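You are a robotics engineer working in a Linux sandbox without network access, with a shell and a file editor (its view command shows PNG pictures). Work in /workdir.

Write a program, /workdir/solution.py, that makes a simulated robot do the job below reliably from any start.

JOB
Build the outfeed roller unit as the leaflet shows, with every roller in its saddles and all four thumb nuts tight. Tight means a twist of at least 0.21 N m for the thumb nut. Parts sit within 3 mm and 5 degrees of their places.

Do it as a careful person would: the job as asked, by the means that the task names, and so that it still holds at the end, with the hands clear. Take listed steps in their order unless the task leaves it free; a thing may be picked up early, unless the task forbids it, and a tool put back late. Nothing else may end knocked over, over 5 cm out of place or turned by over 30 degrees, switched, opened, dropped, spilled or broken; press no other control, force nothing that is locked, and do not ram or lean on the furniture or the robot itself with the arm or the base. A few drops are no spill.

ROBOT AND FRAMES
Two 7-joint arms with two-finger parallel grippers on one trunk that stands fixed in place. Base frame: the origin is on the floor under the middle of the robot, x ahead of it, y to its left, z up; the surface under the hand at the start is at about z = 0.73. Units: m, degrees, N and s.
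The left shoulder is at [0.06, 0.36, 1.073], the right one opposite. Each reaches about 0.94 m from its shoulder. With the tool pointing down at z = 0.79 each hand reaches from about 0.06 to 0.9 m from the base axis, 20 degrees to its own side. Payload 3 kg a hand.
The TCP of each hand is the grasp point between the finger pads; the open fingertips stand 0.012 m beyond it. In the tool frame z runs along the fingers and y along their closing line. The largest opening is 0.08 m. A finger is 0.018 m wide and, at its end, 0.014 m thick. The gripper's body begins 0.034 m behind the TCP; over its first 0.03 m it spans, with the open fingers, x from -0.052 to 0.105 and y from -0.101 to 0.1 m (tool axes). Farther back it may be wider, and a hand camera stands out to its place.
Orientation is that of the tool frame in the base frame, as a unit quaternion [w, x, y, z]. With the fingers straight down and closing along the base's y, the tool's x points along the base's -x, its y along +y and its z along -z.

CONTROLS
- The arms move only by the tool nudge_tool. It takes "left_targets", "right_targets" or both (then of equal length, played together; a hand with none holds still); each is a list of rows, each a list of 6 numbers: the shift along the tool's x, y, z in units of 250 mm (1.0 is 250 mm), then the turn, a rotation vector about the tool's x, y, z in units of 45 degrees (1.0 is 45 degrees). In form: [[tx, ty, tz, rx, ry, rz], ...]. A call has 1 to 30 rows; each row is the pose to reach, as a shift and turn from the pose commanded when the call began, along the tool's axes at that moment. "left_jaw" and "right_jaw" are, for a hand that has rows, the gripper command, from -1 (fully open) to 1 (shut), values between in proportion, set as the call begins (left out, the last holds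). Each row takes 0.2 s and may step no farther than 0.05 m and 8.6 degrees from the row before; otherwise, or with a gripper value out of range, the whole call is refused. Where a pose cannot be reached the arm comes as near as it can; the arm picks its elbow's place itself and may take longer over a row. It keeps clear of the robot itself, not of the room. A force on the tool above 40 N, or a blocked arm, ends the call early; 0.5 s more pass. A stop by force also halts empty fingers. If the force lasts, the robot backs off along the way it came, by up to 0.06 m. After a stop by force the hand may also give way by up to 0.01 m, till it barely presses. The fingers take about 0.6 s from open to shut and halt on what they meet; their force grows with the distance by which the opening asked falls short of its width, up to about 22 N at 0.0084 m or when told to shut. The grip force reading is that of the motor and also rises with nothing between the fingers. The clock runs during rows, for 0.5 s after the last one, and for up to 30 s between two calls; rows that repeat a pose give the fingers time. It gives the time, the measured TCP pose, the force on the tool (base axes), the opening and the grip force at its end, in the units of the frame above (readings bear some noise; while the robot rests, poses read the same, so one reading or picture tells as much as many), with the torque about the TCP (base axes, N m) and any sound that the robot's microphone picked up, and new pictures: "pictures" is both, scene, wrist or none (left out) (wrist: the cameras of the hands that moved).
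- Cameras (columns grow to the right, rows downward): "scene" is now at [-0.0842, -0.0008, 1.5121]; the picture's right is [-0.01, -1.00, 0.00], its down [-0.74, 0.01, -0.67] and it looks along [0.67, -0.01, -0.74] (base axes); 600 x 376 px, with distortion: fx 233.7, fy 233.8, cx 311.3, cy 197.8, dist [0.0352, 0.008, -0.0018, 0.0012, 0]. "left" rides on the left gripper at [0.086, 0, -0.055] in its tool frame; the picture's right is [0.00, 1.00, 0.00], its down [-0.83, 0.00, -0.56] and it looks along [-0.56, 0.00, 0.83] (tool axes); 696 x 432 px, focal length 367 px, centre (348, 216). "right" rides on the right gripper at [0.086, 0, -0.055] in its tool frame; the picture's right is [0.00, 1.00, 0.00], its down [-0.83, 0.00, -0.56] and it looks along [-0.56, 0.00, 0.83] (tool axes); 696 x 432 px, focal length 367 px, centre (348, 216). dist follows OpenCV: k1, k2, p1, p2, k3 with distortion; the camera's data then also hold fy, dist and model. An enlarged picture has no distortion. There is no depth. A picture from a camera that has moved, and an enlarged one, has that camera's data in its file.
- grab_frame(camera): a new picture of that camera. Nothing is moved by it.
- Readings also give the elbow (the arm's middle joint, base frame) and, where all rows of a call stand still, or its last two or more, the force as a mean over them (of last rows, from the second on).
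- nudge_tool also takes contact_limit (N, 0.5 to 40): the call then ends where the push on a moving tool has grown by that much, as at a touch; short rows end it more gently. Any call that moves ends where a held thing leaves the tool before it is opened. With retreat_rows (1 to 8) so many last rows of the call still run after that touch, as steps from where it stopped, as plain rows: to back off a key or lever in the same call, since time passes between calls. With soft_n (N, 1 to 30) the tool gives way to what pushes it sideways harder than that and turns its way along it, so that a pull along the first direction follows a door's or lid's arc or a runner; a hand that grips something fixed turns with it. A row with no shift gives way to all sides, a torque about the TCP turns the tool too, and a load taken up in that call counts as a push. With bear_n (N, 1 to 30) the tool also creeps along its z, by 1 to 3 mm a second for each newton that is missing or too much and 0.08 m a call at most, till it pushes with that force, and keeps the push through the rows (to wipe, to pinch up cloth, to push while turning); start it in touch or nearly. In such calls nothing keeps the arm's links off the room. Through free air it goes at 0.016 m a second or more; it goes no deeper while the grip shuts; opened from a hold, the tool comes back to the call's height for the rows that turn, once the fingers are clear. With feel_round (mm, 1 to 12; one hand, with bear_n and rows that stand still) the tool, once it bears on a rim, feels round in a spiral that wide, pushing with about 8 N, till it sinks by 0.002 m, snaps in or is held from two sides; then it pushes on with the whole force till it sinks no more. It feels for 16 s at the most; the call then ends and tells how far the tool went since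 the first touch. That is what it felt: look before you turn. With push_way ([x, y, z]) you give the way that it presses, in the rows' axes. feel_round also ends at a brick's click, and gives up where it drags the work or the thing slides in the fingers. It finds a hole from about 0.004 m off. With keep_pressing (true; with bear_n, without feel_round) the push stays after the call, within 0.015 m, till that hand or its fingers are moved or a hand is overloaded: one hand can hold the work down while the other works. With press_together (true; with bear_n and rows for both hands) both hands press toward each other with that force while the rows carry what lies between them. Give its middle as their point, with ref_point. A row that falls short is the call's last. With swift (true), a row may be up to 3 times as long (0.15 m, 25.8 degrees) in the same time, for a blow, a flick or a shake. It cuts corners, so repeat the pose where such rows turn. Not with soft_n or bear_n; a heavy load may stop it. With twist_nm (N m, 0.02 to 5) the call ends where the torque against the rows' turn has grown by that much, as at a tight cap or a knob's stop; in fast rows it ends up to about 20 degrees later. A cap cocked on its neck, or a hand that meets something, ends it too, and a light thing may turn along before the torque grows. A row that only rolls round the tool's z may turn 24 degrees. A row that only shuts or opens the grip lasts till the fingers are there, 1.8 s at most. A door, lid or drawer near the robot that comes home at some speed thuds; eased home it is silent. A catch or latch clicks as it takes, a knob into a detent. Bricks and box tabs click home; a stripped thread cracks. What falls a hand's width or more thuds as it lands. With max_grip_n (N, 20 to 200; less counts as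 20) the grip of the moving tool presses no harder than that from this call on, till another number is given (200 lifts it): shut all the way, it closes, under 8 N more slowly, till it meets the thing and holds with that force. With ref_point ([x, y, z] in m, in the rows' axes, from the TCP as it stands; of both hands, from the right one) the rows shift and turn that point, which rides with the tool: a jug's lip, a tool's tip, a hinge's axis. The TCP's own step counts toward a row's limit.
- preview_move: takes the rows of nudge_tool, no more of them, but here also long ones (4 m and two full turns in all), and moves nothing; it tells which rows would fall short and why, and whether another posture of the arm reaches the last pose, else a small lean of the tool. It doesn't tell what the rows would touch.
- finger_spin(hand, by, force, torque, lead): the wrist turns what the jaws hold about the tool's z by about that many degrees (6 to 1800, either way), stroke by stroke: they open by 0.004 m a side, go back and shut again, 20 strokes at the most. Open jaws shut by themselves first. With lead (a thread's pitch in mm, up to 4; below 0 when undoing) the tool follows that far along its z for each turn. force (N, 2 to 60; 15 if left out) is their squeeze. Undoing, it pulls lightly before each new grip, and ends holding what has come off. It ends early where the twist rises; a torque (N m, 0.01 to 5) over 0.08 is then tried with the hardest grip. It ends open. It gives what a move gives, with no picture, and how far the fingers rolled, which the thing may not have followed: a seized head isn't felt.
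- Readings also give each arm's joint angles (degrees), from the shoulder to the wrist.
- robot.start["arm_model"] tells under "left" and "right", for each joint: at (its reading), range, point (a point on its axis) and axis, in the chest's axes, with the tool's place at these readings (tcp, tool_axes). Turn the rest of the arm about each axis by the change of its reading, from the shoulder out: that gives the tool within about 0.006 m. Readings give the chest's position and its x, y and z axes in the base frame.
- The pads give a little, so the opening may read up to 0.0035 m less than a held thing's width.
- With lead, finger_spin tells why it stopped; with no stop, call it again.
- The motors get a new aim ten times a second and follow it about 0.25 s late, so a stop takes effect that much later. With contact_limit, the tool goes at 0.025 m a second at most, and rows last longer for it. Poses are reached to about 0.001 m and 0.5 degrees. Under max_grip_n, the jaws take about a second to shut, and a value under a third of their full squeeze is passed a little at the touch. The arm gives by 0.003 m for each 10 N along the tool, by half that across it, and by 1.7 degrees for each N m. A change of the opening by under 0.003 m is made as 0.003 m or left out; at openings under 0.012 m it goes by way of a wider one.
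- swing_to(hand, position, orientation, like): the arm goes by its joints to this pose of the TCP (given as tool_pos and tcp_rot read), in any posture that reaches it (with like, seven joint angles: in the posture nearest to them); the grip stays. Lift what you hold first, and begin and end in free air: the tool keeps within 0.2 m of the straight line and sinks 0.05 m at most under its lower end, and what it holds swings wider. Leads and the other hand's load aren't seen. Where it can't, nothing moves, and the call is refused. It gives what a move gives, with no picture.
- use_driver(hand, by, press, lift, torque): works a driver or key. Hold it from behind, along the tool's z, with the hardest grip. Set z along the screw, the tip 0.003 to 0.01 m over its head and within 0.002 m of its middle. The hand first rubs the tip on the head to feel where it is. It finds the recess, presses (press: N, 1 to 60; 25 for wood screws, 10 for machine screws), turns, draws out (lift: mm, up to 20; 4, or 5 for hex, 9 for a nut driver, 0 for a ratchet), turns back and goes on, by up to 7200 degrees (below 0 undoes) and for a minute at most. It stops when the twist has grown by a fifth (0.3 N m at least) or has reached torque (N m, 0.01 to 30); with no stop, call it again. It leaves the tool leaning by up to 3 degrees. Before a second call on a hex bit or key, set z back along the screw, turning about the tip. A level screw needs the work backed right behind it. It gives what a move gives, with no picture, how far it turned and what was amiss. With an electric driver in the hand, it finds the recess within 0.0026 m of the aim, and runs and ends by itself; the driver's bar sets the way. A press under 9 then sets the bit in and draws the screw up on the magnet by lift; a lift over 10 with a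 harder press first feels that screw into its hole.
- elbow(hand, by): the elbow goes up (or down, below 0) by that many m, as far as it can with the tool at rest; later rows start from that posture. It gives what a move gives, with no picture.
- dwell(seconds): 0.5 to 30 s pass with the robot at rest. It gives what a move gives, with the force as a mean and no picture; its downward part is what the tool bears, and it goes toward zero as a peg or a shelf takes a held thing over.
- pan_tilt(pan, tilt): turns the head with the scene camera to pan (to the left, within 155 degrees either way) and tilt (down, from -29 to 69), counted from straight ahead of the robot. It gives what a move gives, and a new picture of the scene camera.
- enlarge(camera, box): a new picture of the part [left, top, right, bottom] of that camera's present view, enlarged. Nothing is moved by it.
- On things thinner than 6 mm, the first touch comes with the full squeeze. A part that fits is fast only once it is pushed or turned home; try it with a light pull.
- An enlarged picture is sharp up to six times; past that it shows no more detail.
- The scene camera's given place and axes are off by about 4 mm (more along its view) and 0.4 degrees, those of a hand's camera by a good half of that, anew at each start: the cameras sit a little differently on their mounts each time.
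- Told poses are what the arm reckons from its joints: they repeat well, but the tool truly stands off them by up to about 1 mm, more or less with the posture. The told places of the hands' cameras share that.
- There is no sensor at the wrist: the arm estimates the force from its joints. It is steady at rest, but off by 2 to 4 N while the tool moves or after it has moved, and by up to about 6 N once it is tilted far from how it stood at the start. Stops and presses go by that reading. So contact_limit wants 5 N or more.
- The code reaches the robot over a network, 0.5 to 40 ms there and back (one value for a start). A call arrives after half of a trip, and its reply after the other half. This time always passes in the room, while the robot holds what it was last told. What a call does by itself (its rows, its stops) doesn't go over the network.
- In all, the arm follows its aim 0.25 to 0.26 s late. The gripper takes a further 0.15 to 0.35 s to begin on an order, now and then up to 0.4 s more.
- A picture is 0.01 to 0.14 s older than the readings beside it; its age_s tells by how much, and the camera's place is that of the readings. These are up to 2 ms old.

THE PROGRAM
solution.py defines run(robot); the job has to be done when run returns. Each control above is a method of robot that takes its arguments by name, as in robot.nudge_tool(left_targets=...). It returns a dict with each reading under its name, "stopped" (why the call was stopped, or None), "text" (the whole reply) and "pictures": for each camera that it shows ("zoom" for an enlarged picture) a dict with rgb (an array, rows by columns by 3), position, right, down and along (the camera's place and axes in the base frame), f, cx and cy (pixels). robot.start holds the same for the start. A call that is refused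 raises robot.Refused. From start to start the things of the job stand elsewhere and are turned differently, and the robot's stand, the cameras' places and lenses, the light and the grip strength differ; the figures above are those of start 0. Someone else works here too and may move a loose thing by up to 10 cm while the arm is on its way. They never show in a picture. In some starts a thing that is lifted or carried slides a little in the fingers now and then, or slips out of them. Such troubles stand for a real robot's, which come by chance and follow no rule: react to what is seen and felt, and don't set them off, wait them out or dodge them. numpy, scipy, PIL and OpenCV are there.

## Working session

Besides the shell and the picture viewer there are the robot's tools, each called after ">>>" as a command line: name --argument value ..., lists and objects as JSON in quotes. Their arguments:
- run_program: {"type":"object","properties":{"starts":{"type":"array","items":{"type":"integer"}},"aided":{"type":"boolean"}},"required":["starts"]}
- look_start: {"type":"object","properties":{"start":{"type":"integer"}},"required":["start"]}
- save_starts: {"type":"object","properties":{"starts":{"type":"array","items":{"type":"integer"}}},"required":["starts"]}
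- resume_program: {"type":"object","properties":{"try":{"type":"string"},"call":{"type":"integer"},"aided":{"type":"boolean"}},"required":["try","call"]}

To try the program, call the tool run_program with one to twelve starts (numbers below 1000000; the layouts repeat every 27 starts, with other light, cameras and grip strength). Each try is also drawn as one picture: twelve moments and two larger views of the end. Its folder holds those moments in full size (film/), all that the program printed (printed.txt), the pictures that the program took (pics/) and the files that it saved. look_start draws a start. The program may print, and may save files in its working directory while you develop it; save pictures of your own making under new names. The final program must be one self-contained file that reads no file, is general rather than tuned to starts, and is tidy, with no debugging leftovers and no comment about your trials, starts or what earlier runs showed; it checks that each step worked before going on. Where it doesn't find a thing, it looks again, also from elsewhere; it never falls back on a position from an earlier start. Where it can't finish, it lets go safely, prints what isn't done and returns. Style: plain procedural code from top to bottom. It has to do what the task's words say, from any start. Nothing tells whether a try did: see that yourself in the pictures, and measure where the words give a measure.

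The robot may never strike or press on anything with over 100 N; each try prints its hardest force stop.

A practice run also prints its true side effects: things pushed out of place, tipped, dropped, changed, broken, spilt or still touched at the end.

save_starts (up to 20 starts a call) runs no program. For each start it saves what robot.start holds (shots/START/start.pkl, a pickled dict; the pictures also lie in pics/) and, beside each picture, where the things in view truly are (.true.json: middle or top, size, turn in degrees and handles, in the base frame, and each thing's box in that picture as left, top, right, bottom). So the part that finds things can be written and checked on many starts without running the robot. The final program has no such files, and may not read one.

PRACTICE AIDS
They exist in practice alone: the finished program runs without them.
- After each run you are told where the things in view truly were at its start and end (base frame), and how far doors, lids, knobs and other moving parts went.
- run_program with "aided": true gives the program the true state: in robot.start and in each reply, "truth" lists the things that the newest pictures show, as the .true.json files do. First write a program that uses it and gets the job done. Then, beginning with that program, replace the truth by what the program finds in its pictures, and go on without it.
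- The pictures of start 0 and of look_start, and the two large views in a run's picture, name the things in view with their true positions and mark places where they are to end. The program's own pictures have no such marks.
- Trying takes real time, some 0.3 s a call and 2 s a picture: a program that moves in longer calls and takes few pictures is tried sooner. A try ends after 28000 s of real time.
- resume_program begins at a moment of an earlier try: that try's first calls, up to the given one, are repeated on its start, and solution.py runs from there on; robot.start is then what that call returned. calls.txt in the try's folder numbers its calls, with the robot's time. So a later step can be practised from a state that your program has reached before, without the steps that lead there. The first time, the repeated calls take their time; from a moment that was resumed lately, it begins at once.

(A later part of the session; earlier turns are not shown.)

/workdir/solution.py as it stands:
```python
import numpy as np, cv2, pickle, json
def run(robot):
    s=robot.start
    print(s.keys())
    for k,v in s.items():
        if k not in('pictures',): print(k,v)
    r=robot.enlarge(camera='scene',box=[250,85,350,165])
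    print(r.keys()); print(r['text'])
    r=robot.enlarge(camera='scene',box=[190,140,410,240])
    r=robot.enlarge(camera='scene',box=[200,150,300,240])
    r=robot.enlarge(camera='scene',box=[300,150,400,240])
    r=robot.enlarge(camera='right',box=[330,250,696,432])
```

View /workdir/runs/002_start0/pics/001_zoom.png

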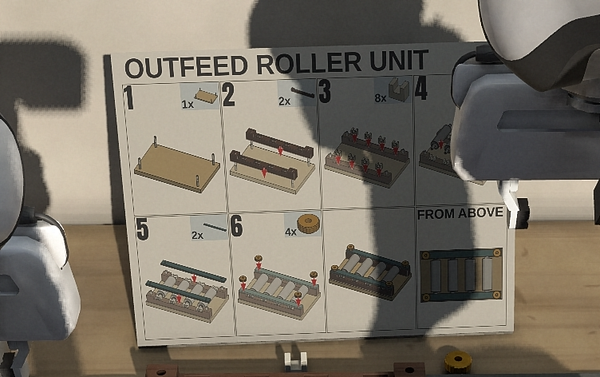

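View /workdir/runs/002_start0/pics/002_zoom.png

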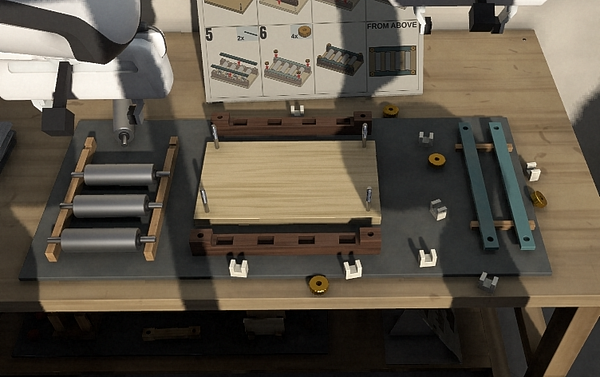

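View /workdir/runs/002_start0/pics/005_zoom.png

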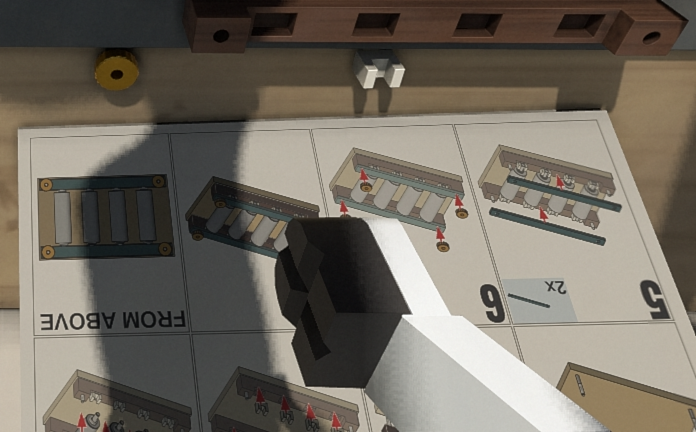

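View /workdir/runs/002_start0/film.png

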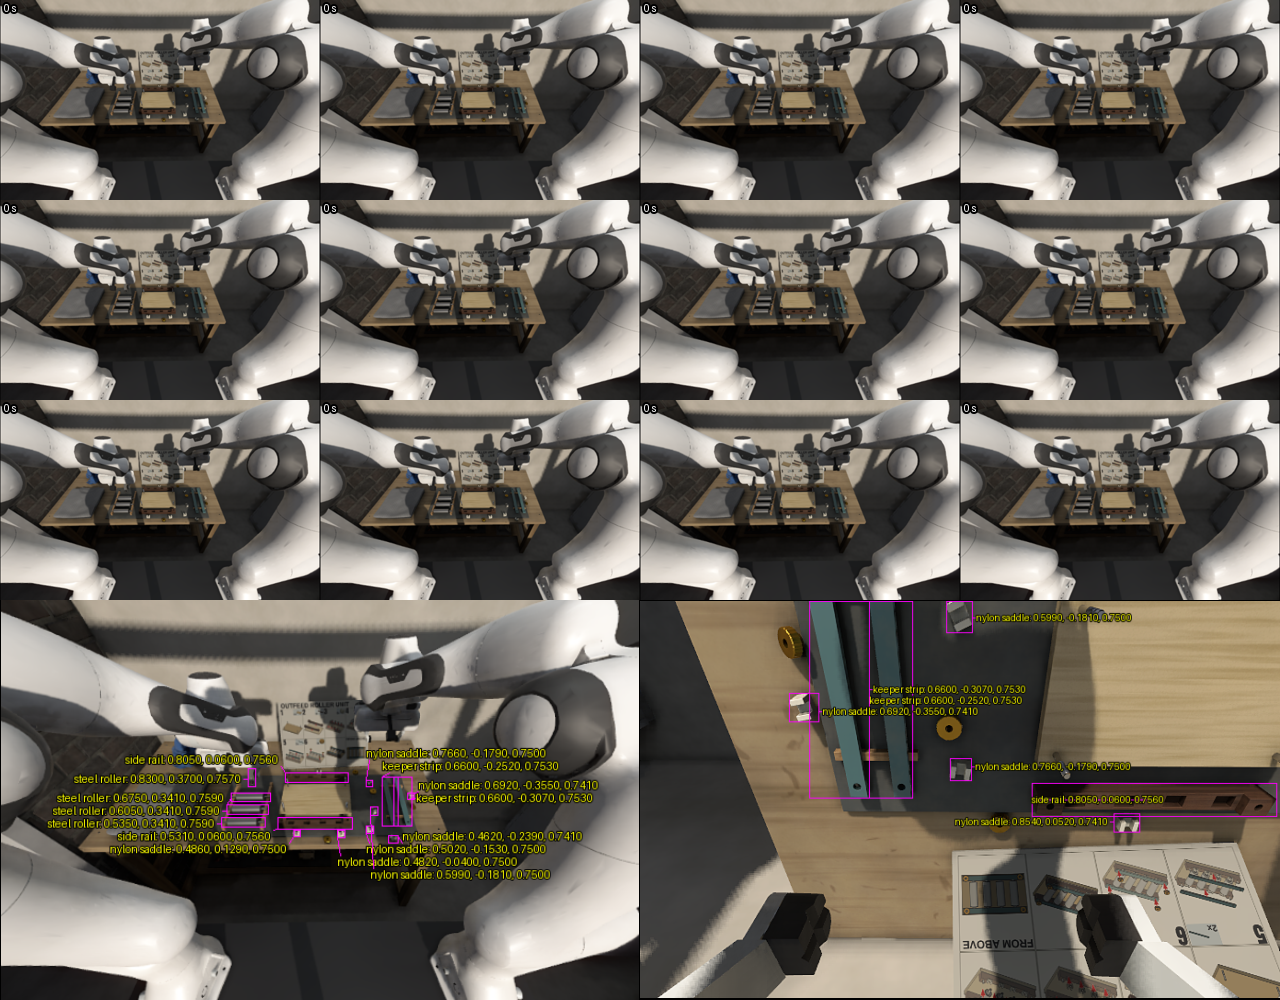

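```bash
cd /workdir; mkdir -p dev v; cat > dev/mont.py <<'E'
import pickle,cv2,numpy as np,json
ims=[]
for s in range(14):
    d=pickle.load(open(f'shots/{s}/start.pkl','rb'))
    im=d['pictures']['scene']['rgb'][60:280,130:480]
    im=cv2.resize(im,None,fx=2,fy=2,interpolation=cv2.INTER_CUBIC)
    cv2.putText(im,str(s),(5,25),0,1,(255,0,0),2)
    ims.append(im)
    print(s,d['left_tool_pos'],d['right_tool_pos'],d['head pan, tilt'],d['chest position'],d['pictures']['scene']['position'],d['pictures']['scene']['f'],d['pictures']['left']['f'],d['pictures']['right']['f'])
for k in range(0,14,6):
    L=ims[k:k+6]
    while len(L)<6:L.append(L[0]*0)
    cv2.imwrite(f'v/m{k}.png',np.vstack([np.hstack(L[i:i+2]) for i in (0,2,4)])[:,:,::-1])
for s in range(14):
    t=json.load(open(f'shots/{s}/pics/000_scene.true.json'))['things']
    print('---',s)
    for x in t: print('  ',x['name'],x['centre'],x['size'],x['yaw'],x['tilt'])
E
python3 dev/mont.py
```

```text
0 [0.5244, 0.2765, 1.015] [0.653, -0.1813, 1.0538] [-0.6, 47.9] [-0.0001, 0.0, 1.073] [-8.4200e-02 -8.0000e-04  1.5121e+00] 233.7 366.6 366.6
1 [0.5649, 0.1961, 1.021] [0.4868, -0.205, 1.0427] [3.8, 51.2] [0.0002, 0.0001, 1.0729] [-0.0875  0.005   1.5076] 300.5 366.6 366.6
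2 [0.5313, 0.2297, 1.0358] [0.6266, -0.2565, 1.0748] [3.0, 46.5] [-0.0, 0.0, 1.073] [-0.0832  0.0043  1.5141] 268.2 366.6 366.6
3 [0.4808, 0.0639, 1.0085] [0.4443, -0.3074, 1.048] [-11.3, 48.2] [0.0, 0.0001, 1.073] [-0.0861 -0.0157  1.5117] 250.0 366.6 366.6
4 [0.6147, 0.2027, 1.048] [0.5213, -0.2205, 1.0582] [7.6, 52.5] [0.0, -0.0, 1.0731] [-0.0893  0.0099  1.5058] 288.1 366.6 366.6
5 [0.5602, 0.1506, 1.0265] [0.5027, -0.3158, 1.0609] [5.3, 48.9] [0.0, -0.0001, 1.073] [-0.0855  0.0072  1.5108] 304.5 366.6 366.6
6 [0.5675, 0.3339, 0.9822] [0.6109, -0.13, 1.0639] [11.5, 51.0] [0.0001, 0.0001, 1.0728] [-0.0887  0.0153  1.5079] 270.0 366.6 366.6
7 [0.5909, 0.2941, 1.0116] [0.5223, -0.2328, 1.0813] [-0.3, 47.0] [-0.0001, -0.0, 1.073] [-8.3500e-02 -4.0000e-04  1.5133e+00] 252.1 366.6 366.6
8 [0.6049, 0.125, 1.0268] [0.5385, -0.433, 1.0506] [-3.1, 49.1] [-0.0001, 0.0, 1.0729] [-0.0855 -0.0042  1.5104] 313.0 366.6 366.6
9 [0.4797, 0.0713, 1.0155] [0.5405, -0.3584, 1.0639] [-0.4, 52.1] [-0.0, 0.0001, 1.073] [-8.8200e-02 -6.0000e-04  1.5064e+00] 259.2 366.6 366.6
10 [0.6207, 0.1592, 1.0556] [0.5676, -0.3475, 1.0698] [-4.6, 46.7] [0.0, -0.0001, 1.073] [-0.0836 -0.0065  1.5137] 267.5 366.6 366.6
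11 [0.6453, 0.2264, 0.9861] [0.6209, -0.3128, 1.0746] [0.0, 48.9] [-0.0001, -0.0001, 1.0729] [-0.0852  0.      1.5107] 301.0 366.6 366.6
12 [0.6599, 0.1193, 1.0386] [0.5735, -0.3391, 1.0163] [4.2, 48.9] [-0.0003, 0.0001, 1.0731] [-0.0854  0.0057  1.5107] 267.8 366.6 366.6
13 [0.5677, 0.2609, 0.9974] [0.5559, -0.1947, 1.0159] [0.0, 47.6] [0.0001, -0.0, 1.073] [-0.084  -0.      1.5125] 300.3 366.6 366.6
--- 0
   side rail [0.531, 0.06, 0.756] [0.288, 0.026, 0.034] -90.0 0
   keeper strip [0.66, -0.252, 0.753] [0.288, 0.022, 0.008] 0.0 0
   side rail [0.805, 0.06, 0.756] [0.288, 0.026, 0.034] -90.0 0
   keeper strip [0.66, -0.307, 0.753] [0.288, 0.022, 0.008] 0.0 0
   nylon saddle [0.462, -0.239, 0.741] [0.024, 0.016, 0.022] 62.0 0
   nylon saddle [0.502, -0.153, 0.75] [0.024, 0.016, 0.022] -85.0 0
   nylon saddle [0.486, 0.129, 0.75] [0.024, 0.016, 0.022] 84.0 0
   nylon saddle [0.692, -0.355, 0.741] [0.024, 0.016, 0.022] -169.0 0
   nylon saddle [0.482, -0.04, 0.75] [0.024, 0.016, 0.022] 102.0 0
   nylon saddle [0.854, 0.052, 0.741] [0.024, 0.016, 0.022] 93.0 0
   nylon saddle [0.766, -0.179, 0.75] [0.024, 0.016, 0.022] 81.0 0
   nylon saddle [0.599, -0.181, 0.75] [0.024, 0.016, 0.022] 25.0 0
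   steel roller [0.535, 0.341, 0.759] [0.035, 0.164, 0.035] 0.0 0
   steel roller [0.605, 0.341, 0.759] [0.035, 0.164, 0.035] 0.0 0
   steel roller [0.675, 0.341, 0.759] [0.035, 0.164, 0.035] 0.0 0
   steel roller [0.83, 0.37, 0.757] [0.035, 0.164, 0.035] -77.0 0
--- 1
   side rail [0.431, 0.06, 0.756] [0.288, 0.026, 0.034] -90.0 0
   keeper strip [0.56, -0.252, 0.753] [0.288, 0.022, 0.008] 0.0 0
   side rail [0.705, 0.06, 0.756] [0.288, 0.026, 0.034] -90.0 0
   keeper strip [0.56, -0.307, 0.753] [0.288, 0.022, 0.008] 0.0 0
   nylon saddle [0.433, -0.116, 0.75] [0.024, 0.016, 0.022] 122.0 0
   nylon saddle [0.357, -0.138, 0.738] [0.024, 0.016, 0.022] 133.0 90
   nylon saddle [0.735, -0.242, 0.75] [0.024, 0.016, 0.022] -149.0 0
   nylon saddle [0.351, -0.015, 0.742] [0.024, 0.016, 0.022] 92.0 90
   nylon saddle [0.425, -0.19, 0.75] [0.024, 0.016, 0.022] -13.0 0
   nylon saddle [0.599, -0.212, 0.75] [0.024, 0.016, 0.022] 87.0 0
   nylon saddle [0.571, -0.133, 0.75] [0.024, 0.016, 0.022] -93.0 0
   nylon saddle [0.767, 0.058, 0.738] [0.024, 0.016, 0.022] 73.0 90
   steel roller [0.435, 0.341, 0.759] [0.035, 0.164, 0.035] 0.0 0
   steel roller [0.505, 0.341, 0.759] [0.035, 0.164, 0.035] 0.0 0
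   steel roller [0.575, 0.341, 0.759] [0.035, 0.164, 0.035] 0.0 0
   steel roller [0.708, 0.331, 0.757] [0.035, 0.164, 0.035] 24.0 0
--- 2
   side rail [0.581, 0.06, 0.756] [0.288, 0.026, 0.034] -90.0 0
   keeper strip [0.71, -0.252, 0.753] [0.288, 0.022, 0.008] 0.0 0
   side rail [0.855, 0.06, 0.756] [0.288, 0.026, 0.034] -90.0 0
   keeper strip [0.71, -0.307, 0.753] [0.288, 0.022, 0.008] 0.0 0
   nylon saddle [0.517, 0.103, 0.745] [0.024, 0.016, 0.022] 23.0 31
   nylon saddle [0.521, -0.296, 0.746] [0.024, 0.016, 0.022] 135.0 33
   nylon saddle [0.888, -0.229, 0.75] [0.024, 0.016, 0.022] 128.0 0
   nylon saddle [0.536, 0.003, 0.75] [0.024, 0.016, 0.022] -112.0 0
   nylon saddle [0.518, -0.111, 0.745] [0.024, 0.016, 0.022] 0.0 29
   nylon saddle [0.675, -0.158, 0.75] [0.024, 0.016, 0.022] -172.0 0
   nylon saddle [0.501, -0.047, 0.738] [0.024, 0.016, 0.022] -100.0 90
   nylon saddle [0.913, -0.178, 0.738] [0.024, 0.016, 0.022] 72.0 90
   steel roller [0.585, 0.341, 0.759] [0.035, 0.164, 0.035] 0.0 0
   steel roller [0.655, 0.341, 0.759] [0.035, 0.164, 0.035] 0.0 0
   steel roller [0.725, 0.341, 0.759] [0.035, 0.164, 0.035] 0.0 0
   steel roller [0.83, 0.326, 0.757] [0.035, 0.164, 0.035] -169.0 0
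--- 3
   side rail [0.581, -0.09, 0.756] [0.288, 0.026, 0.034] -90.0 0
   keeper strip [0.71, -0.402, 0.753] [0.288, 0.022, 0.008] 0.0 0
   side rail [0.923, -0.181, 0.743] [0.288, 0.026, 0.034] 90.0 90
   keeper strip [0.71, -0.457, 0.753] [0.288, 0.022, 0.008] 0.0 0
   nylon saddle [0.507, -0.236, 0.738] [0.024, 0.016, 0.022] -87.0 90
   nylon saddle [0.512, -0.383, 0.738] [0.024, 0.016, 0.022] -136.0 90
   nylon saddle [0.666, -0.29, 0.75] [0.024, 0.016, 0.022] 7.0 0
   nylon saddle [0.609, -0.271, 0.75] [0.024, 0.016, 0.022] 7.0 0
   nylon saddle [0.607, -0.509, 0.741] [0.024, 0.016, 0.022] 163.0 0
   nylon saddle [0.811, -0.514, 0.738] [0.024, 0.016, 0.022] -175.0 90
   nylon saddle [0.505, -0.099, 0.738] [0.024, 0.016, 0.022] -89.0 90
   nylon saddle [0.545, -0.329, 0.75] [0.024, 0.016, 0.022] -132.0 0
   steel roller [0.585, 0.191, 0.759] [0.035, 0.164, 0.035] 0.0 0
   steel roller [0.655, 0.191, 0.759] [0.035, 0.164, 0.035] 0.0 0
   steel roller [0.725, 0.191, 0.759] [0.035, 0.164, 0.035] 0.0 0
   steel roller [0.868, 0.169, 0.757] [0.035, 0.164, 0.035] -162.0 0
--- 4
   side rail [0.409, 0.08, 0.756] [0.288, 0.026, 0.034] -95.0 0
   keeper strip [0.56, -0.252, 0.753] [0.288, 0.022, 0.008] 0.0 0
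   side rail [0.704, -0.005, 0.756] [0.288, 0.026, 0.034] -89.0 0
   keeper strip [0.56, -0.307, 0.753] [0.288, 0.022, 0.008] 0.0 0
   nylon saddle [0.592, -0.198, 0.75] [0.024, 0.016, 0.022] 50.0 0
   nylon saddle [0.432, -0.21, 0.75] [0.024, 0.016, 0.022] 116.0 0
   nylon saddle [0.361, -0.11, 0.741] [0.024, 0.016, 0.022] -110.0 0
   nylon saddle [0.51, -0.179, 0.75] [0.024, 0.016, 0.022] -20.0 0
   nylon saddle [0.485, -0.131, 0.75] [0.024, 0.016, 0.022] -168.0 0
   nylon saddle [0.366, -0.183, 0.741] [0.024, 0.016, 0.022] -86.0 0
   nylon saddle [0.59, -0.115, 0.75] [0.024, 0.016, 0.022] -43.0 0
   nylon saddle [0.731, -0.272, 0.75] [0.024, 0.016, 0.022] 54.0 0
   steel roller [0.435, 0.341, 0.759] [0.035, 0.164, 0.035] 0.0 0
   steel roller [0.505, 0.341, 0.759] [0.035, 0.164, 0.035] 0.0 0
   steel roller [0.575, 0.341, 0.759] [0.035, 0.164, 0.035] 0.0 0
   steel roller [0.703, 0.386, 0.757] [0.035, 0.164, 0.035] 84.0 0
--- 5
   side rail [0.518, 0.054, 0.756] [0.288, 0.026, 0.034] -89.0 0
   keeper strip [0.66, -0.252, 0.753] [0.288, 0.022, 0.008] 0.0 0
   side rail [0.805, 0.06, 0.756] [0.288, 0.026, 0.034] -90.0 0
   keeper strip [0.66, -0.307, 0.753] [0.288, 0.022, 0.008] 0.0 0
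   nylon saddle [0.462, -0.31, 0.738] [0.024, 0.016, 0.022] -62.0 90
   nylon saddle [0.522, -0.157, 0.75] [0.024, 0.016, 0.022] 51.0 0
   nylon saddle [0.466, -0.07, 0.745] [0.024, 0.016, 0.022] -24.0 29
   nylon saddle [0.853, -0.073, 0.745] [0.024, 0.016, 0.022] 174.0 28
   nylon saddle [0.6, -0.359, 0.738] [0.024, 0.016, 0.022] -127.0 90
   nylon saddle [0.455, -0.25, 0.738] [0.024, 0.016, 0.022] -60.0 90
   nylon saddle [0.86, -0.17, 0.742] [0.024, 0.016, 0.022] 79.0 90
   nylon saddle [0.729, -0.155, 0.75] [0.024, 0.016, 0.022] -132.0 0
   steel roller [0.535, 0.341, 0.759] [0.035, 0.164, 0.035] 0.0 0
   steel roller [0.605, 0.341, 0.759] [0.035, 0.164, 0.035] 0.0 0
   steel roller [0.813, 0.359, 0.757] [0.035, 0.164, 0.035] 166.0 0
   steel roller [0.745, 0.341, 0.759] [0.035, 0.164, 0.035] 0.0 0
--- 6
   side rail [0.481, 0.11, 0.756] [0.288, 0.026, 0.034] -90.0 0
   keeper strip [0.61, -0.202, 0.753] [0.288, 0.022, 0.008] 0.0 0
   side rail [0.755, 0.11, 0.756] [0.288, 0.026, 0.034] -90.0 0
   keeper strip [0.61, -0.257, 0.753] [0.288, 0.022, 0.008] 0.0 0
   nylon saddle [0.48, -0.123, 0.75] [0.024, 0.016, 0.022] -94.0 0
   nylon saddle [0.434, 0.007, 0.75] [0.024, 0.016, 0.022] -73.0 0
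   nylon saddle [0.789, -0.111, 0.75] [0.024, 0.016, 0.022] 15.0 0
   nylon saddle [0.652, -0.142, 0.75] [0.024, 0.016, 0.022] -84.0 0
   nylon saddle [0.802, 0.131, 0.745] [0.024, 0.016, 0.022] -7.0 31
   nylon saddle [0.419, -0.151, 0.745] [0.024, 0.016, 0.022] -9.0 37
   nylon saddle [0.602, -0.071, 0.75] [0.024, 0.016, 0.022] 98.0 0
   nylon saddle [0.555, -0.309, 0.738] [0.024, 0.016, 0.022] 176.0 90
   steel roller [0.485, 0.391, 0.759] [0.035, 0.164, 0.035] 0.0 0
   steel roller [0.555, 0.391, 0.759] [0.035, 0.164, 0.035] 0.0 0
   steel roller [0.625, 0.391, 0.759] [0.035, 0.164, 0.035] 0.0 0
   steel roller [0.774, 0.435, 0.757] [0.035, 0.164, 0.035] -14.0 0
--- 7
   side rail [0.531, 0.06, 0.756] [0.288, 0.026, 0.034] -90.0 0
   keeper strip [0.66, -0.252, 0.753] [0.288, 0.022, 0.008] 0.0 0
   side rail [0.805, 0.06, 0.756] [0.288, 0.026, 0.034] -90.0 0
   keeper strip [0.66, -0.307, 0.753] [0.288, 0.022, 0.008] 0.0 0
   nylon saddle [0.612, -0.177, 0.75] [0.024, 0.016, 0.022] -28.0 0
   nylon saddle [0.562, -0.126, 0.75] [0.024, 0.016, 0.022] 167.0 0
   nylon saddle [0.465, -0.107, 0.741] [0.024, 0.016, 0.022] 24.0 0
   nylon saddle [0.861, -0.063, 0.738] [0.024, 0.016, 0.022] -63.0 90
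   nylon saddle [0.521, -0.134, 0.75] [0.024, 0.016, 0.022] 57.0 0
   nylon saddle [0.752, -0.183, 0.75] [0.024, 0.016, 0.022] 170.0 0
   nylon saddle [0.548, -0.212, 0.75] [0.024, 0.016, 0.022] 22.0 0
   nylon saddle [0.67, -0.138, 0.75] [0.024, 0.016, 0.022] 109.0 0
   steel roller [0.535, 0.341, 0.759] [0.035, 0.164, 0.035] 0.0 0
   steel roller [0.605, 0.341, 0.759] [0.035, 0.164, 0.035] 0.0 0
   steel roller [0.675, 0.341, 0.759] [0.035, 0.164, 0.035] 0.0 0
   steel roller [0.795, 0.347, 0.757] [0.035, 0.164, 0.035] 109.0 0
--- 8
   side rail [0.481, -0.04, 0.756] [0.288, 0.026, 0.034] -90.0 0
   keeper strip [0.61, -0.352, 0.753] [0.288, 0.022, 0.008] 0.0 0
   side rail [0.755, -0.04, 0.756] [0.288, 0.026, 0.034] -90.0 0
   keeper strip [0.61, -0.407, 0.753] [0.288, 0.022, 0.008] 0.0 0
   nylon saddle [0.415, -0.244, 0.741] [0.024, 0.016, 0.022] -75.0 0
   nylon saddle [0.504, -0.269, 0.75] [0.024, 0.016, 0.022] 160.0 0
   nylon saddle [0.464, -0.218, 0.75] [0.024, 0.016, 0.022] -119.0 0
   nylon saddle [0.617, -0.303, 0.75] [0.024, 0.016, 0.022] -159.0 0
   nylon saddle [0.674, -0.463, 0.742] [0.024, 0.016, 0.022] 82.0 90
   nylon saddle [0.433, -0.001, 0.75] [0.024, 0.016, 0.022] 101.0 0
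   nylon saddle [0.708, -0.224, 0.75] [0.024, 0.016, 0.022] -179.0 0
   nylon saddle [0.659, -0.224, 0.75] [0.024, 0.016, 0.022] -61.0 0
   steel roller [0.485, 0.241, 0.759] [0.035, 0.164, 0.035] 0.0 0
   steel roller [0.555, 0.241, 0.759] [0.035, 0.164, 0.035] 0.0 0
   steel roller [0.625, 0.241, 0.759] [0.035, 0.164, 0.035] 0.0 0
   steel roller [0.695, 0.241, 0.759] [0.035, 0.164, 0.035] 0.0 0
--- 9
   side rail [0.409, -0.128, 0.756] [0.288, 0.026, 0.034] 86.0 0
   keeper strip [0.56, -0.352, 0.753] [0.288, 0.022, 0.008] 0.0 0
   side rail [0.705, -0.04, 0.756] [0.288, 0.026, 0.034] -90.0 0
   keeper strip [0.56, -0.407, 0.753] [0.288, 0.022, 0.008] 0.0 0
   nylon saddle [0.397, -0.306, 0.75] [0.024, 0.016, 0.022] -27.0 0
   nylon saddle [0.369, -0.366, 0.745] [0.024, 0.016, 0.022] 171.0 34
   nylon saddle [0.753, -0.215, 0.745] [0.024, 0.016, 0.022] -4.0 27
   nylon saddle [0.543, -0.453, 0.745] [0.024, 0.016, 0.022] -47.0 24
   nylon saddle [0.759, -0.072, 0.738] [0.024, 0.016, 0.022] 89.0 90
   nylon saddle [0.437, -0.295, 0.75] [0.024, 0.016, 0.022] -174.0 0
   nylon saddle [0.613, -0.457, 0.738] [0.024, 0.016, 0.022] -137.0 90
   nylon saddle [0.466, -0.229, 0.75] [0.024, 0.016, 0.022] 149.0 0
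   steel roller [0.435, 0.241, 0.759] [0.035, 0.164, 0.035] 0.0 0
   steel roller [0.505, 0.241, 0.759] [0.035, 0.164, 0.035] 0.0 0
   steel roller [0.575, 0.241, 0.759] [0.035, 0.164, 0.035] 0.0 0
   steel roller [0.645, 0.241, 0.759] [0.035, 0.164, 0.035] 0.0 0
--- 10
   side rail [0.581, -0.04, 0.756] [0.288, 0.026, 0.034] -90.0 0
   keeper strip [0.71, -0.352, 0.753] [0.288, 0.022, 0.008] 0.0 0
   side rail [0.855, -0.04, 0.756] [0.288, 0.026, 0.034] -90.0 0
   keeper strip [0.71, -0.407, 0.753] [0.288, 0.022, 0.008] 0.0 0
   nylon saddle [0.533, -0.118, 0.75] [0.024, 0.016, 0.022] -51.0 0
   nylon saddle [0.581, -0.242, 0.75] [0.024, 0.016, 0.022] -95.0 0
   nylon saddle [0.517, -0.069, 0.745] [0.024, 0.016, 0.022] 150.0 33
   nylon saddle [0.919, -0.318, 0.738] [0.024, 0.016, 0.022] -111.0 90
   nylon saddle [0.741, -0.247, 0.75] [0.024, 0.016, 0.022] -111.0 0
   nylon saddle [0.556, -0.304, 0.75] [0.024, 0.016, 0.022] 36.0 0
   nylon saddle [0.51, -0.293, 0.741] [0.024, 0.016, 0.022] -107.0 0
   nylon saddle [0.544, -0.23, 0.75] [0.024, 0.016, 0.022] 115.0 0
   steel roller [0.585, 0.241, 0.759] [0.035, 0.164, 0.035] 0.0 0
   steel roller [0.655, 0.241, 0.759] [0.035, 0.164, 0.035] 0.0 0
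   steel roller [0.725, 0.241, 0.759] [0.035, 0.164, 0.035] 0.0 0
   steel roller [0.839, 0.219, 0.757] [0.035, 0.164, 0.035] 77.0 0
--- 11
   side rail [0.481, 0.06, 0.756] [0.288, 0.026, 0.034] -90.0 0
   keeper strip [0.61, -0.252, 0.753] [0.288, 0.022, 0.008] 0.0 0
   side rail [0.755, 0.06, 0.756] [0.288, 0.026, 0.034] -90.0 0
   keeper strip [0.61, -0.307, 0.753] [0.288, 0.022, 0.008] 0.0 0
   nylon saddle [0.628, -0.358, 0.741] [0.024, 0.016, 0.022] -61.0 0
   nylon saddle [0.657, -0.215, 0.75] [0.024, 0.016, 0.022] 94.0 0
   nylon saddle [0.62, -0.206, 0.75] [0.024, 0.016, 0.022] -4.0 0
   nylon saddle [0.416, -0.174, 0.745] [0.024, 0.016, 0.022] 5.0 26
   nylon saddle [0.464, -0.214, 0.75] [0.024, 0.016, 0.022] 55.0 0
   nylon saddle [0.58, -0.116, 0.75] [0.024, 0.016, 0.022] 150.0 0
   nylon saddle [0.706, -0.357, 0.738] [0.024, 0.016, 0.022] -152.0 90
   nylon saddle [0.654, -0.134, 0.75] [0.024, 0.016, 0.022] -4.0 0
   steel roller [0.485, 0.341, 0.759] [0.035, 0.164, 0.035] 0.0 0
   steel roller [0.555, 0.341, 0.759] [0.035, 0.164, 0.035] 0.0 0
   steel roller [0.625, 0.341, 0.759] [0.035, 0.164, 0.035] 0.0 0
   steel roller [0.746, 0.341, 0.757] [0.035, 0.164, 0.035] 179.0 0
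--- 12
   side rail [0.481, 0.01, 0.756] [0.288, 0.026, 0.034] -90.0 0
   keeper strip [0.61, -0.302, 0.753] [0.288, 0.022, 0.008] 0.0 0
   side rail [0.768, 0.029, 0.756] [0.288, 0.026, 0.034] 103.0 0
   keeper strip [0.61, -0.357, 0.753] [0.288, 0.022, 0.008] 0.0 0
   nylon saddle [0.518, -0.252, 0.75] [0.024, 0.016, 0.022] -162.0 0
   nylon saddle [0.441, -0.069, 0.75] [0.024, 0.016, 0.022] 79.0 0
   nylon saddle [0.431, -0.275, 0.75] [0.024, 0.016, 0.022] 110.0 0
   nylon saddle [0.629, -0.229, 0.75] [0.024, 0.016, 0.022] -105.0 0
   nylon saddle [0.455, -0.409, 0.741] [0.024, 0.016, 0.022] -161.0 0
   nylon saddle [0.586, -0.413, 0.738] [0.024, 0.016, 0.022] -179.0 90
   nylon saddle [0.435, -0.194, 0.75] [0.024, 0.016, 0.022] -65.0 0
   nylon saddle [0.644, -0.4, 0.746] [0.024, 0.016, 0.022] 138.0 30
   steel roller [0.441, 0.299, 0.757] [0.035, 0.164, 0.035] 8.0 0
   steel roller [0.555, 0.291, 0.759] [0.035, 0.164, 0.035] 0.0 0
   steel roller [0.625, 0.291, 0.759] [0.035, 0.164, 0.035] 0.0 0
   steel roller [0.8, 0.303, 0.755] [0.035, 0.164, 0.035] -75.0 8
--- 13
   side rail [0.531, 0.06, 0.756] [0.288, 0.026, 0.034] -90.0 0
   keeper strip [0.66, -0.252, 0.753] [0.288, 0.022, 0.008] 0.0 0
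   side rail [0.839, 0.215, 0.756] [0.288, 0.026, 0.034] 95.0 0
   keeper strip [0.66, -0.307, 0.753] [0.288, 0.022, 0.008] 0.0 0
   nylon saddle [0.678, -0.355, 0.741] [0.024, 0.016, 0.022] 84.0 0
   nylon saddle [0.47, -0.261, 0.746] [0.024, 0.016, 0.022] -145.0 29
   nylon saddle [0.492, 0.17, 0.75] [0.024, 0.016, 0.022] 110.0 0
   nylon saddle [0.671, -0.136, 0.75] [0.024, 0.016, 0.022] -75.0 0
   nylon saddle [0.465, 0.048, 0.745] [0.024, 0.016, 0.022] 17.0 25
   nylon saddle [0.855, -0.044, 0.741] [0.024, 0.016, 0.022] 91.0 0
   nylon saddle [0.465, -0.034, 0.741] [0.024, 0.016, 0.022] 135.0 0
   nylon saddle [0.822, -0.102, 0.75] [0.024, 0.016, 0.022] 86.0 0
   steel roller [0.535, 0.341, 0.759] [0.035, 0.164, 0.035] 0.0 0
   steel roller [0.605, 0.341, 0.759] [0.035, 0.164, 0.035] 0.0 0
   steel roller [0.675, 0.341, 0.759] [0.035, 0.164, 0.035] 0.0 0
   steel roller [0.745, 0.341, 0.759] [0.035, 0.164, 0.035] 0.0 0
```

View /workdir/v/m0.png

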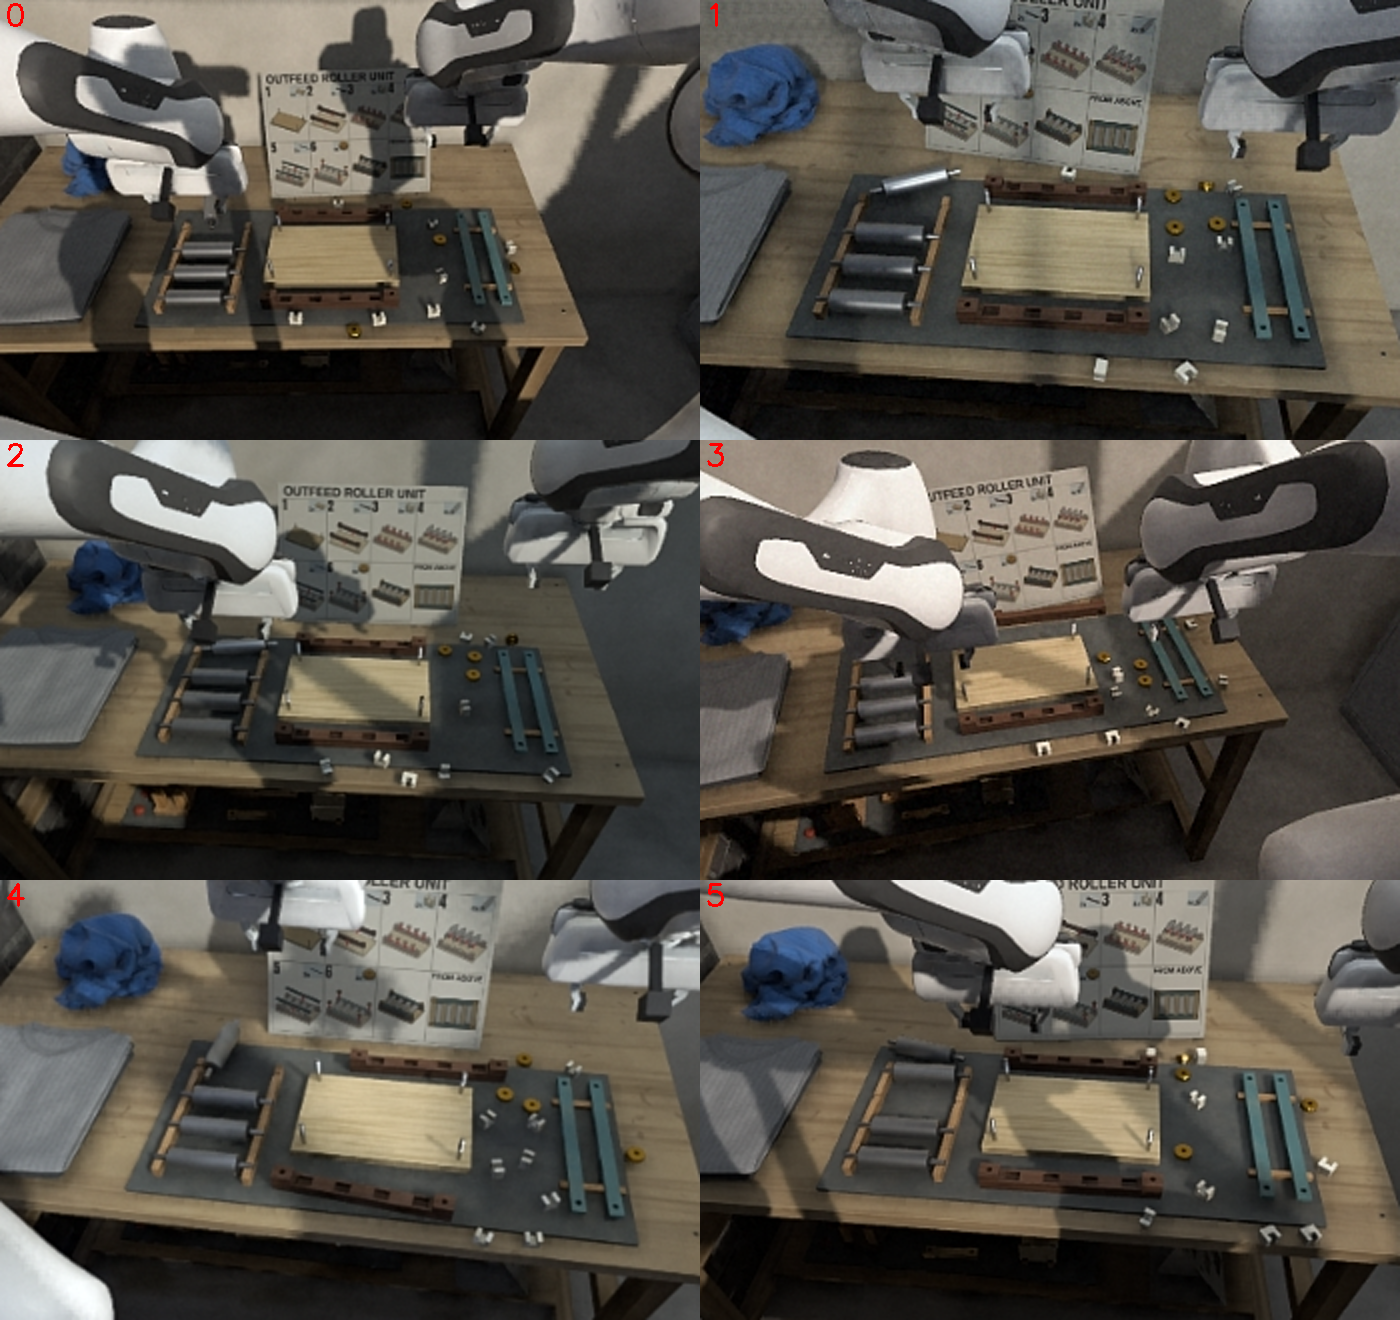

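View /workdir/v/m6.png

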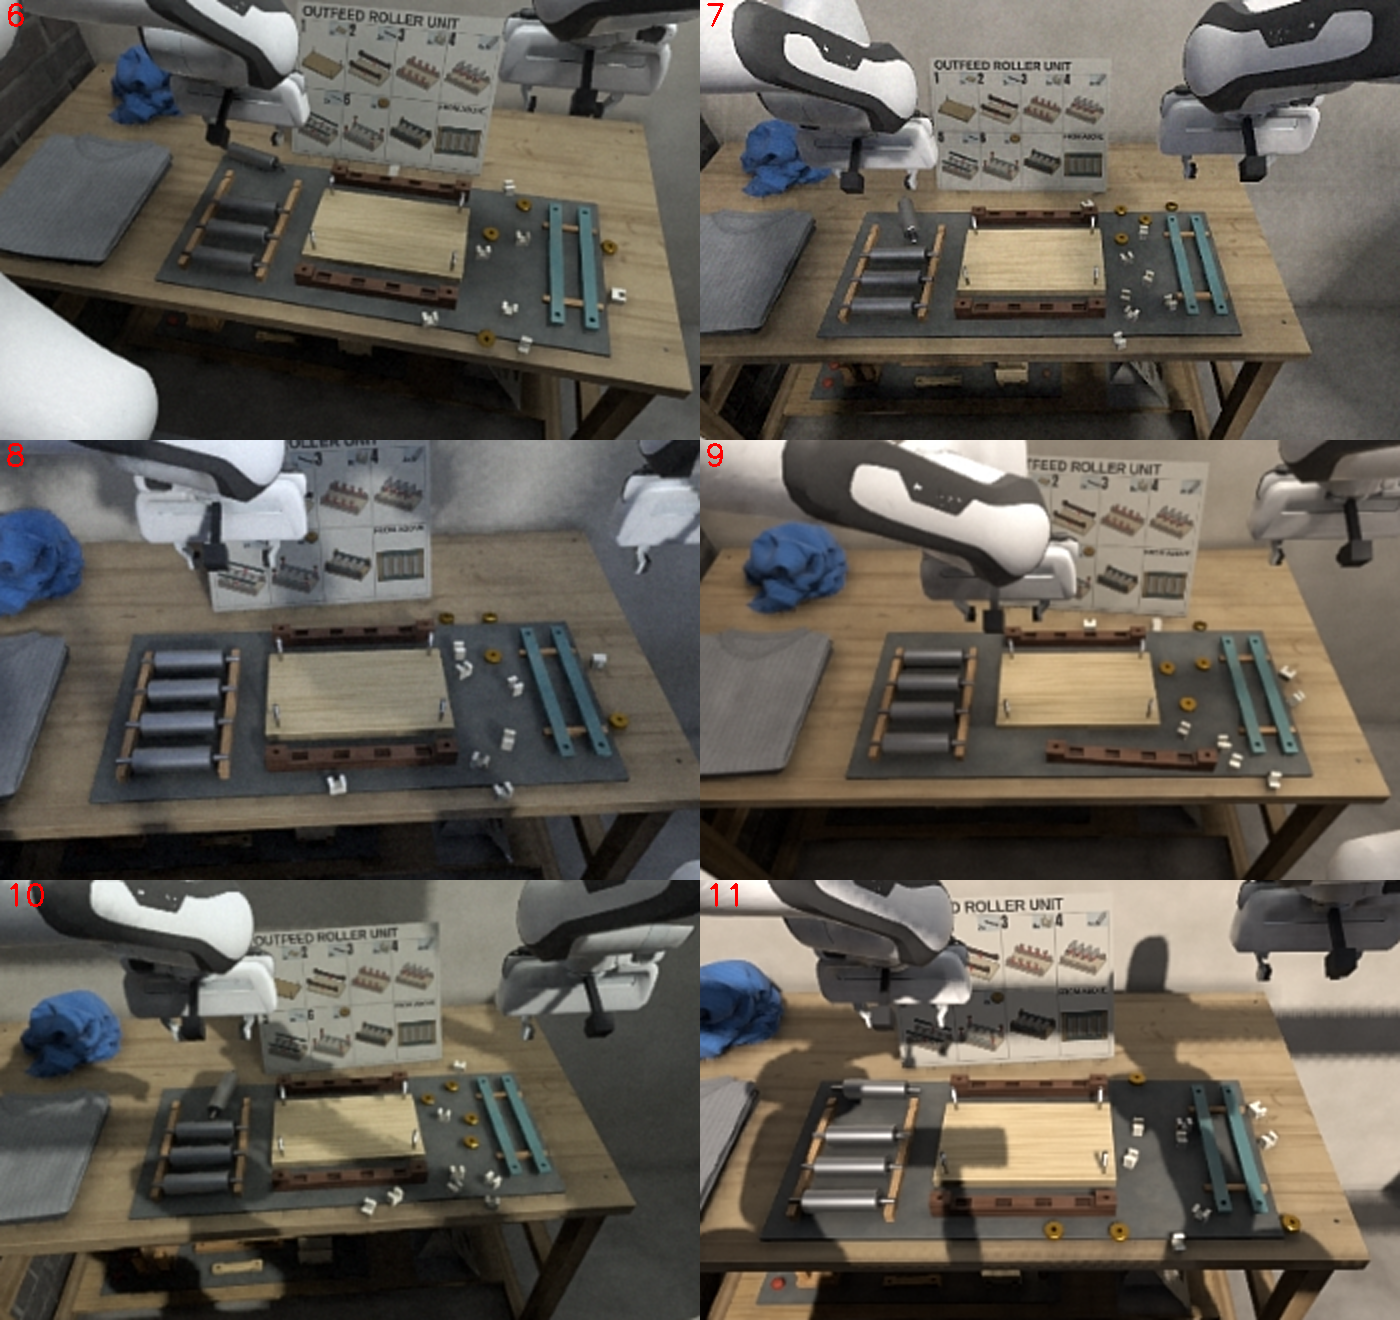

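```bash
cd /workdir; cat > dev/lib0.py <<'E'
import numpy as np, cv2, pickle, json, time
from scipy.spatial.transform import Rotation as Rot
S={}
def rz(a): return Rot.from_euler('z',a,degrees=True).as_matrix()
def down(yaw=0,pitch=0):
    # pitch>0 lifts the camera side
    return rz(yaw)@np.diag([-1.,1,-1])@Rot.from_euler('y',pitch,degrees=True).as_matrix()
def note(r):
    S['last']={**S.get('last',{}),**r}; return r
def pose(h):
    r=S['last']; q=r[h+'_tcp_rot']
    return np.array(r[h+'_tool_pos']),Rot.from_quat([q[1],q[2],q[3],q[0]]).as_matrix()
def move(h,p,R,jaw=None,step=0.04,hold=1,**kw):
    p0,R0=pose(h)
    d=R0.T@(np.array(p)-p0); rv=Rot.from_matrix(R0.T@R).as_rotvec(degrees=True)
    n=int(max(1,np.ceil(np.linalg.norm(d)/step),np.ceil(np.linalg.norm(rv)/8)))
    rows=[list(np.r_[d/.25,rv/45]*(i+1)/n) for i in range(n)]
    rows=rows+[rows[-1]]*hold
    a={h+'_targets':rows}
    if jaw is not None:a[h+'_jaw']=jaw
    t=time.time()
    r=note(S['robot'].nudge_tool(**a,**kw))
    p1,R1=pose(h)
    print('move',h,'err mm',np.round((p1-p)*1e3,2),'deg',np.round(Rot.from_matrix(R1@R.T).as_rotvec(degrees=True),2),r['stopped'],'t',r['t'],'real %.1f'%(time.time()-t),r[h+'_joint angles'],r[h+'_contact_force'])
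    return r
CAM=np.array([.086,0,-.055])
def lookpose(pt,dist,yaw,pitch):
    R=down(yaw,pitch)
    al=R@np.array([-.5624,0,.8268])
    return np.array(pt)-al*dist-R@CAM,R
def begin(robot):
    S['robot']=robot; note(robot.start)
E
cat > /tmp/e.py <<'E'
def run(robot):
    begin(robot)
    move('left',[.45,.45,1.05],down())
    for pt,d,yaw,pitch in [([.66,.06,.76],.35,0,34),([.531,-.02,.76],.18,0,34),([.502,-.153,.75],.17,0,0),([.502,-.153,.75],.17,0,34),([.6,-.07,.78],.19,0,0),([.53,-.28,.75],.18,0,34),([.7,-.15,.75],.17,0,0)]:
        p,R=lookpose(pt,d,yaw,pitch)
        r=move('right',p,R,pictures='wrist')
        t=time.time()
        r=robot.enlarge(camera='right',box=[348-116,216-72,348+116,216+72]); print('zoom real',time.time()-t)
    print(r['truth'])
    r=robot.grab_frame(camera='scene')
    r=robot.enlarge(camera='scene',box=[280,100,430,220])
    move('right',[.45,-.4,1.05],down())
    p,R=lookpose([.6,.34,.76],.2,0,34)
    r=move('left',p,R,pictures='wrist')
    print(r['text'])
E
cat dev/lib0.py /tmp/e.py > solution.py
```

```text
(no output)
```

>>> run_program --starts '[0]' --aided true

```text
start 0: the program ran to its end; ended at 20 s after 19 calls; force stops 0; side effects: none; picture: runs/003_start0/film.png
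truly, at the start (base frame, m): side rail middle [0.531, 0.06, 0.756], turned -90.0 degrees; keeper strip middle [0.66, -0.252, 0.753], turned 0.0 degrees; side rail middle [0.805, 0.06, 0.756], turned -90.0 degrees; keeper strip middle [0.66, -0.307, 0.753], turned 0.0 degrees; nylon saddle middle [0.462, -0.239, 0.741], turned 62.0 degrees; nylon saddle middle [0.502, -0.153, 0.75], turned -85.0 degrees; nylon saddle middle [0.486, 0.129, 0.75], turned 84.0 degrees; nylon saddle middle [0.692, -0.355, 0.741], turned -169.0 degrees; nylon saddle middle [0.482, -0.04, 0.75], turned 102.0 degrees; nylon saddle middle [0.854, 0.052, 0.741], turned 93.0 degrees; nylon saddle middle [0.766, -0.179, 0.75], turned 81.0 degrees; nylon saddle middle [0.599, -0.181, 0.75], turned 25.0 degrees; steel roller middle [0.535, 0.341, 0.759], turned 0.0 degrees; steel roller middle [0.605, 0.341, 0.759], turned 0.0 degrees; steel roller middle [0.675, 0.341, 0.759], turned 0.0 degrees; steel roller middle [0.83, 0.37, 0.757], turned -77.0 degrees
truly, at the end (base frame, m): side rail middle [0.531, 0.06, 0.756], turned -90.0 degrees; keeper strip middle [0.66, -0.252, 0.753], turned 0.0 degrees; side rail middle [0.805, 0.06, 0.756], turned -90.0 degrees; keeper strip middle [0.66, -0.307, 0.753], turned 0.0 degrees; nylon saddle middle [0.462, -0.239, 0.741], turned 62.0 degrees; nylon saddle middle [0.502, -0.153, 0.75], turned -85.0 degrees; nylon saddle middle [0.486, 0.129, 0.75], turned 84.0 degrees; nylon saddle middle [0.692, -0.355, 0.741], turned -169.0 degrees; nylon saddle middle [0.482, -0.04, 0.75], turned 102.0 degrees; nylon saddle middle [0.854, 0.052, 0.741], turned 93.0 degrees; nylon saddle middle [0.766, -0.179, 0.75], turned 81.0 degrees; nylon saddle middle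 [0.599, -0.181, 0.75], turned 25.0 degrees; steel roller middle [0.535, 0.341, 0.759], turned 0.0 degrees; steel roller middle [0.605, 0.341, 0.759], turned 0.0 degrees; steel roller middle [0.675, 0.341, 0.759], turned 0.0 degrees; steel roller middle [0.83, 0.37, 0.757], turned -77.0 degrees
.486, 0.129, 0.75], 'size': [0.024, 0.016, 0.022], 'yaw': 84.0, 'tilt': 0, 'foot_top_z': [0.739, 0.761]}, {'name': 'nylon saddle', 'centre': [0.692, -0.355, 0.741], 'size': [0.024, 0.016, 0.022], 'yaw': -169.0, 'tilt': 0, 'foot_top_z': [0.73, 0.752]}, {'name': 'nylon saddle', 'centre': [0.482, -0.04, 0.75], 'size': [0.024, 0.016, 0.022], 'yaw': 102.0, 'tilt': 0, 'foot_top_z': [0.739, 0.761]}, {'name': 'nylon saddle', 'centre': [0.854, 0.052, 0.741], 'size': [0.024, 0.016, 0.022], 'yaw': 93.0, 'tilt': 0, 'foot_top_z': [0.73, 0.752]}, {'name': 'nylon saddle', 'centre': [0.766, -0.179, 0.75], 'size': [0.024, 0.016, 0.022], 'yaw': 81.0, 'tilt': 0, 'foot_top_z': [0.739, 0.761]}, {'name': 'nylon saddle', 'centre': [0.599, -0.181, 0.75], 'size': [0.024, 0.016, 0.022], 'yaw': 25.0, 'tilt': 0, 'foot_top_z': [0.739, 0.761]}, {'name': 'steel roller', 'centre': [0.535, 0.341, 0.759], 'size': [0.035, 0.164, 0.035], 'yaw': 0.0, 'tilt': 0, 'foot_top_z': [0.742, 0.777]}, {'name': 'steel roller', 'centre': [0.605, 0.341, 0.759], 'size': [0.035, 0.164, 0.035], 'yaw': 0.0, 'tilt': 0, 'foot_top_z': [0.742, 0.777]}, {'name': 'steel roller', 'centre': [0.675, 0.341, 0.759], 'size': [0.035, 0.164, 0.035], 'yaw': 0.0, 'tilt': 0, 'foot_top_z': [0.742, 0.777]}, {'name': 'steel roller', 'centre': [0.83, 0.37, 0.757], 'size': [0.035, 0.164, 0.035], 'yaw': -77.0, 'tilt': 0, 'foot_top_z': [0.739, 0.774]}]
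move right err mm [-0.2  0.1  0.1] deg [-0.23 -0.11 -0.11] None t 17.9 real 1.1 [0.0, -26.2, -5.5, 148.5, -3.1, 57.6, -3.2] [-1.7, -0.7, -0.8]
move left err mm [-0.46  0.4  -0.6 ] deg [0.14 0.08 0.08] None t 20.2 real 1.2 [2.5, 41.0, -1.0, 87.0, 1.4, 86.2, 1.1] [-0.3, 0.5, -0.3]
t: 20.2
left_tool_pos: [0.6393, 0.3404, 0.8657]
left_tcp_rot: [-0.293, -0.001, 0.956, 0.001]
left_contact_force: [-0.3, 0.5, -0.3]
left_moment: [0.11, 0.01, -0.07]
left_grip_width: 0.08
left_finger_force: 0.0
left_joint angles: [2.5, 41.0, -1.0, 87.0, 1.4, 86.2, 1.1]
left_elbow: [0.3291, 0.35, 1.258]
right_tool_pos: [0.4496, -0.3998, 1.0503]
right_tcp_rot: [0.001, 0.001, 1.0, -0.002]
right_contact_force: [-2.4, -1.5, -0.6]
right_moment: [0.07, -0.31, -0.06]
right_grip_width: 0.08
right_finger_force: 0.1
right_joint angles: [0.0, -26.3, -5.6, 148.5, -3.1, 57.6, -3.2]
right_elbow: [-0.0071, -0.3681, 1.3929]
left joints allow a turn about the tool's z of: [240.0, -150.0]
chest position: [0.0, 0.0001, 1.073]
chest axes: [[1.0, -0.0001, 0.0], [0.0001, 1.0, -0.0001], [0.0, 0.0001, 1.0]]
head pan, tilt: [-0.6, 47.9]
```

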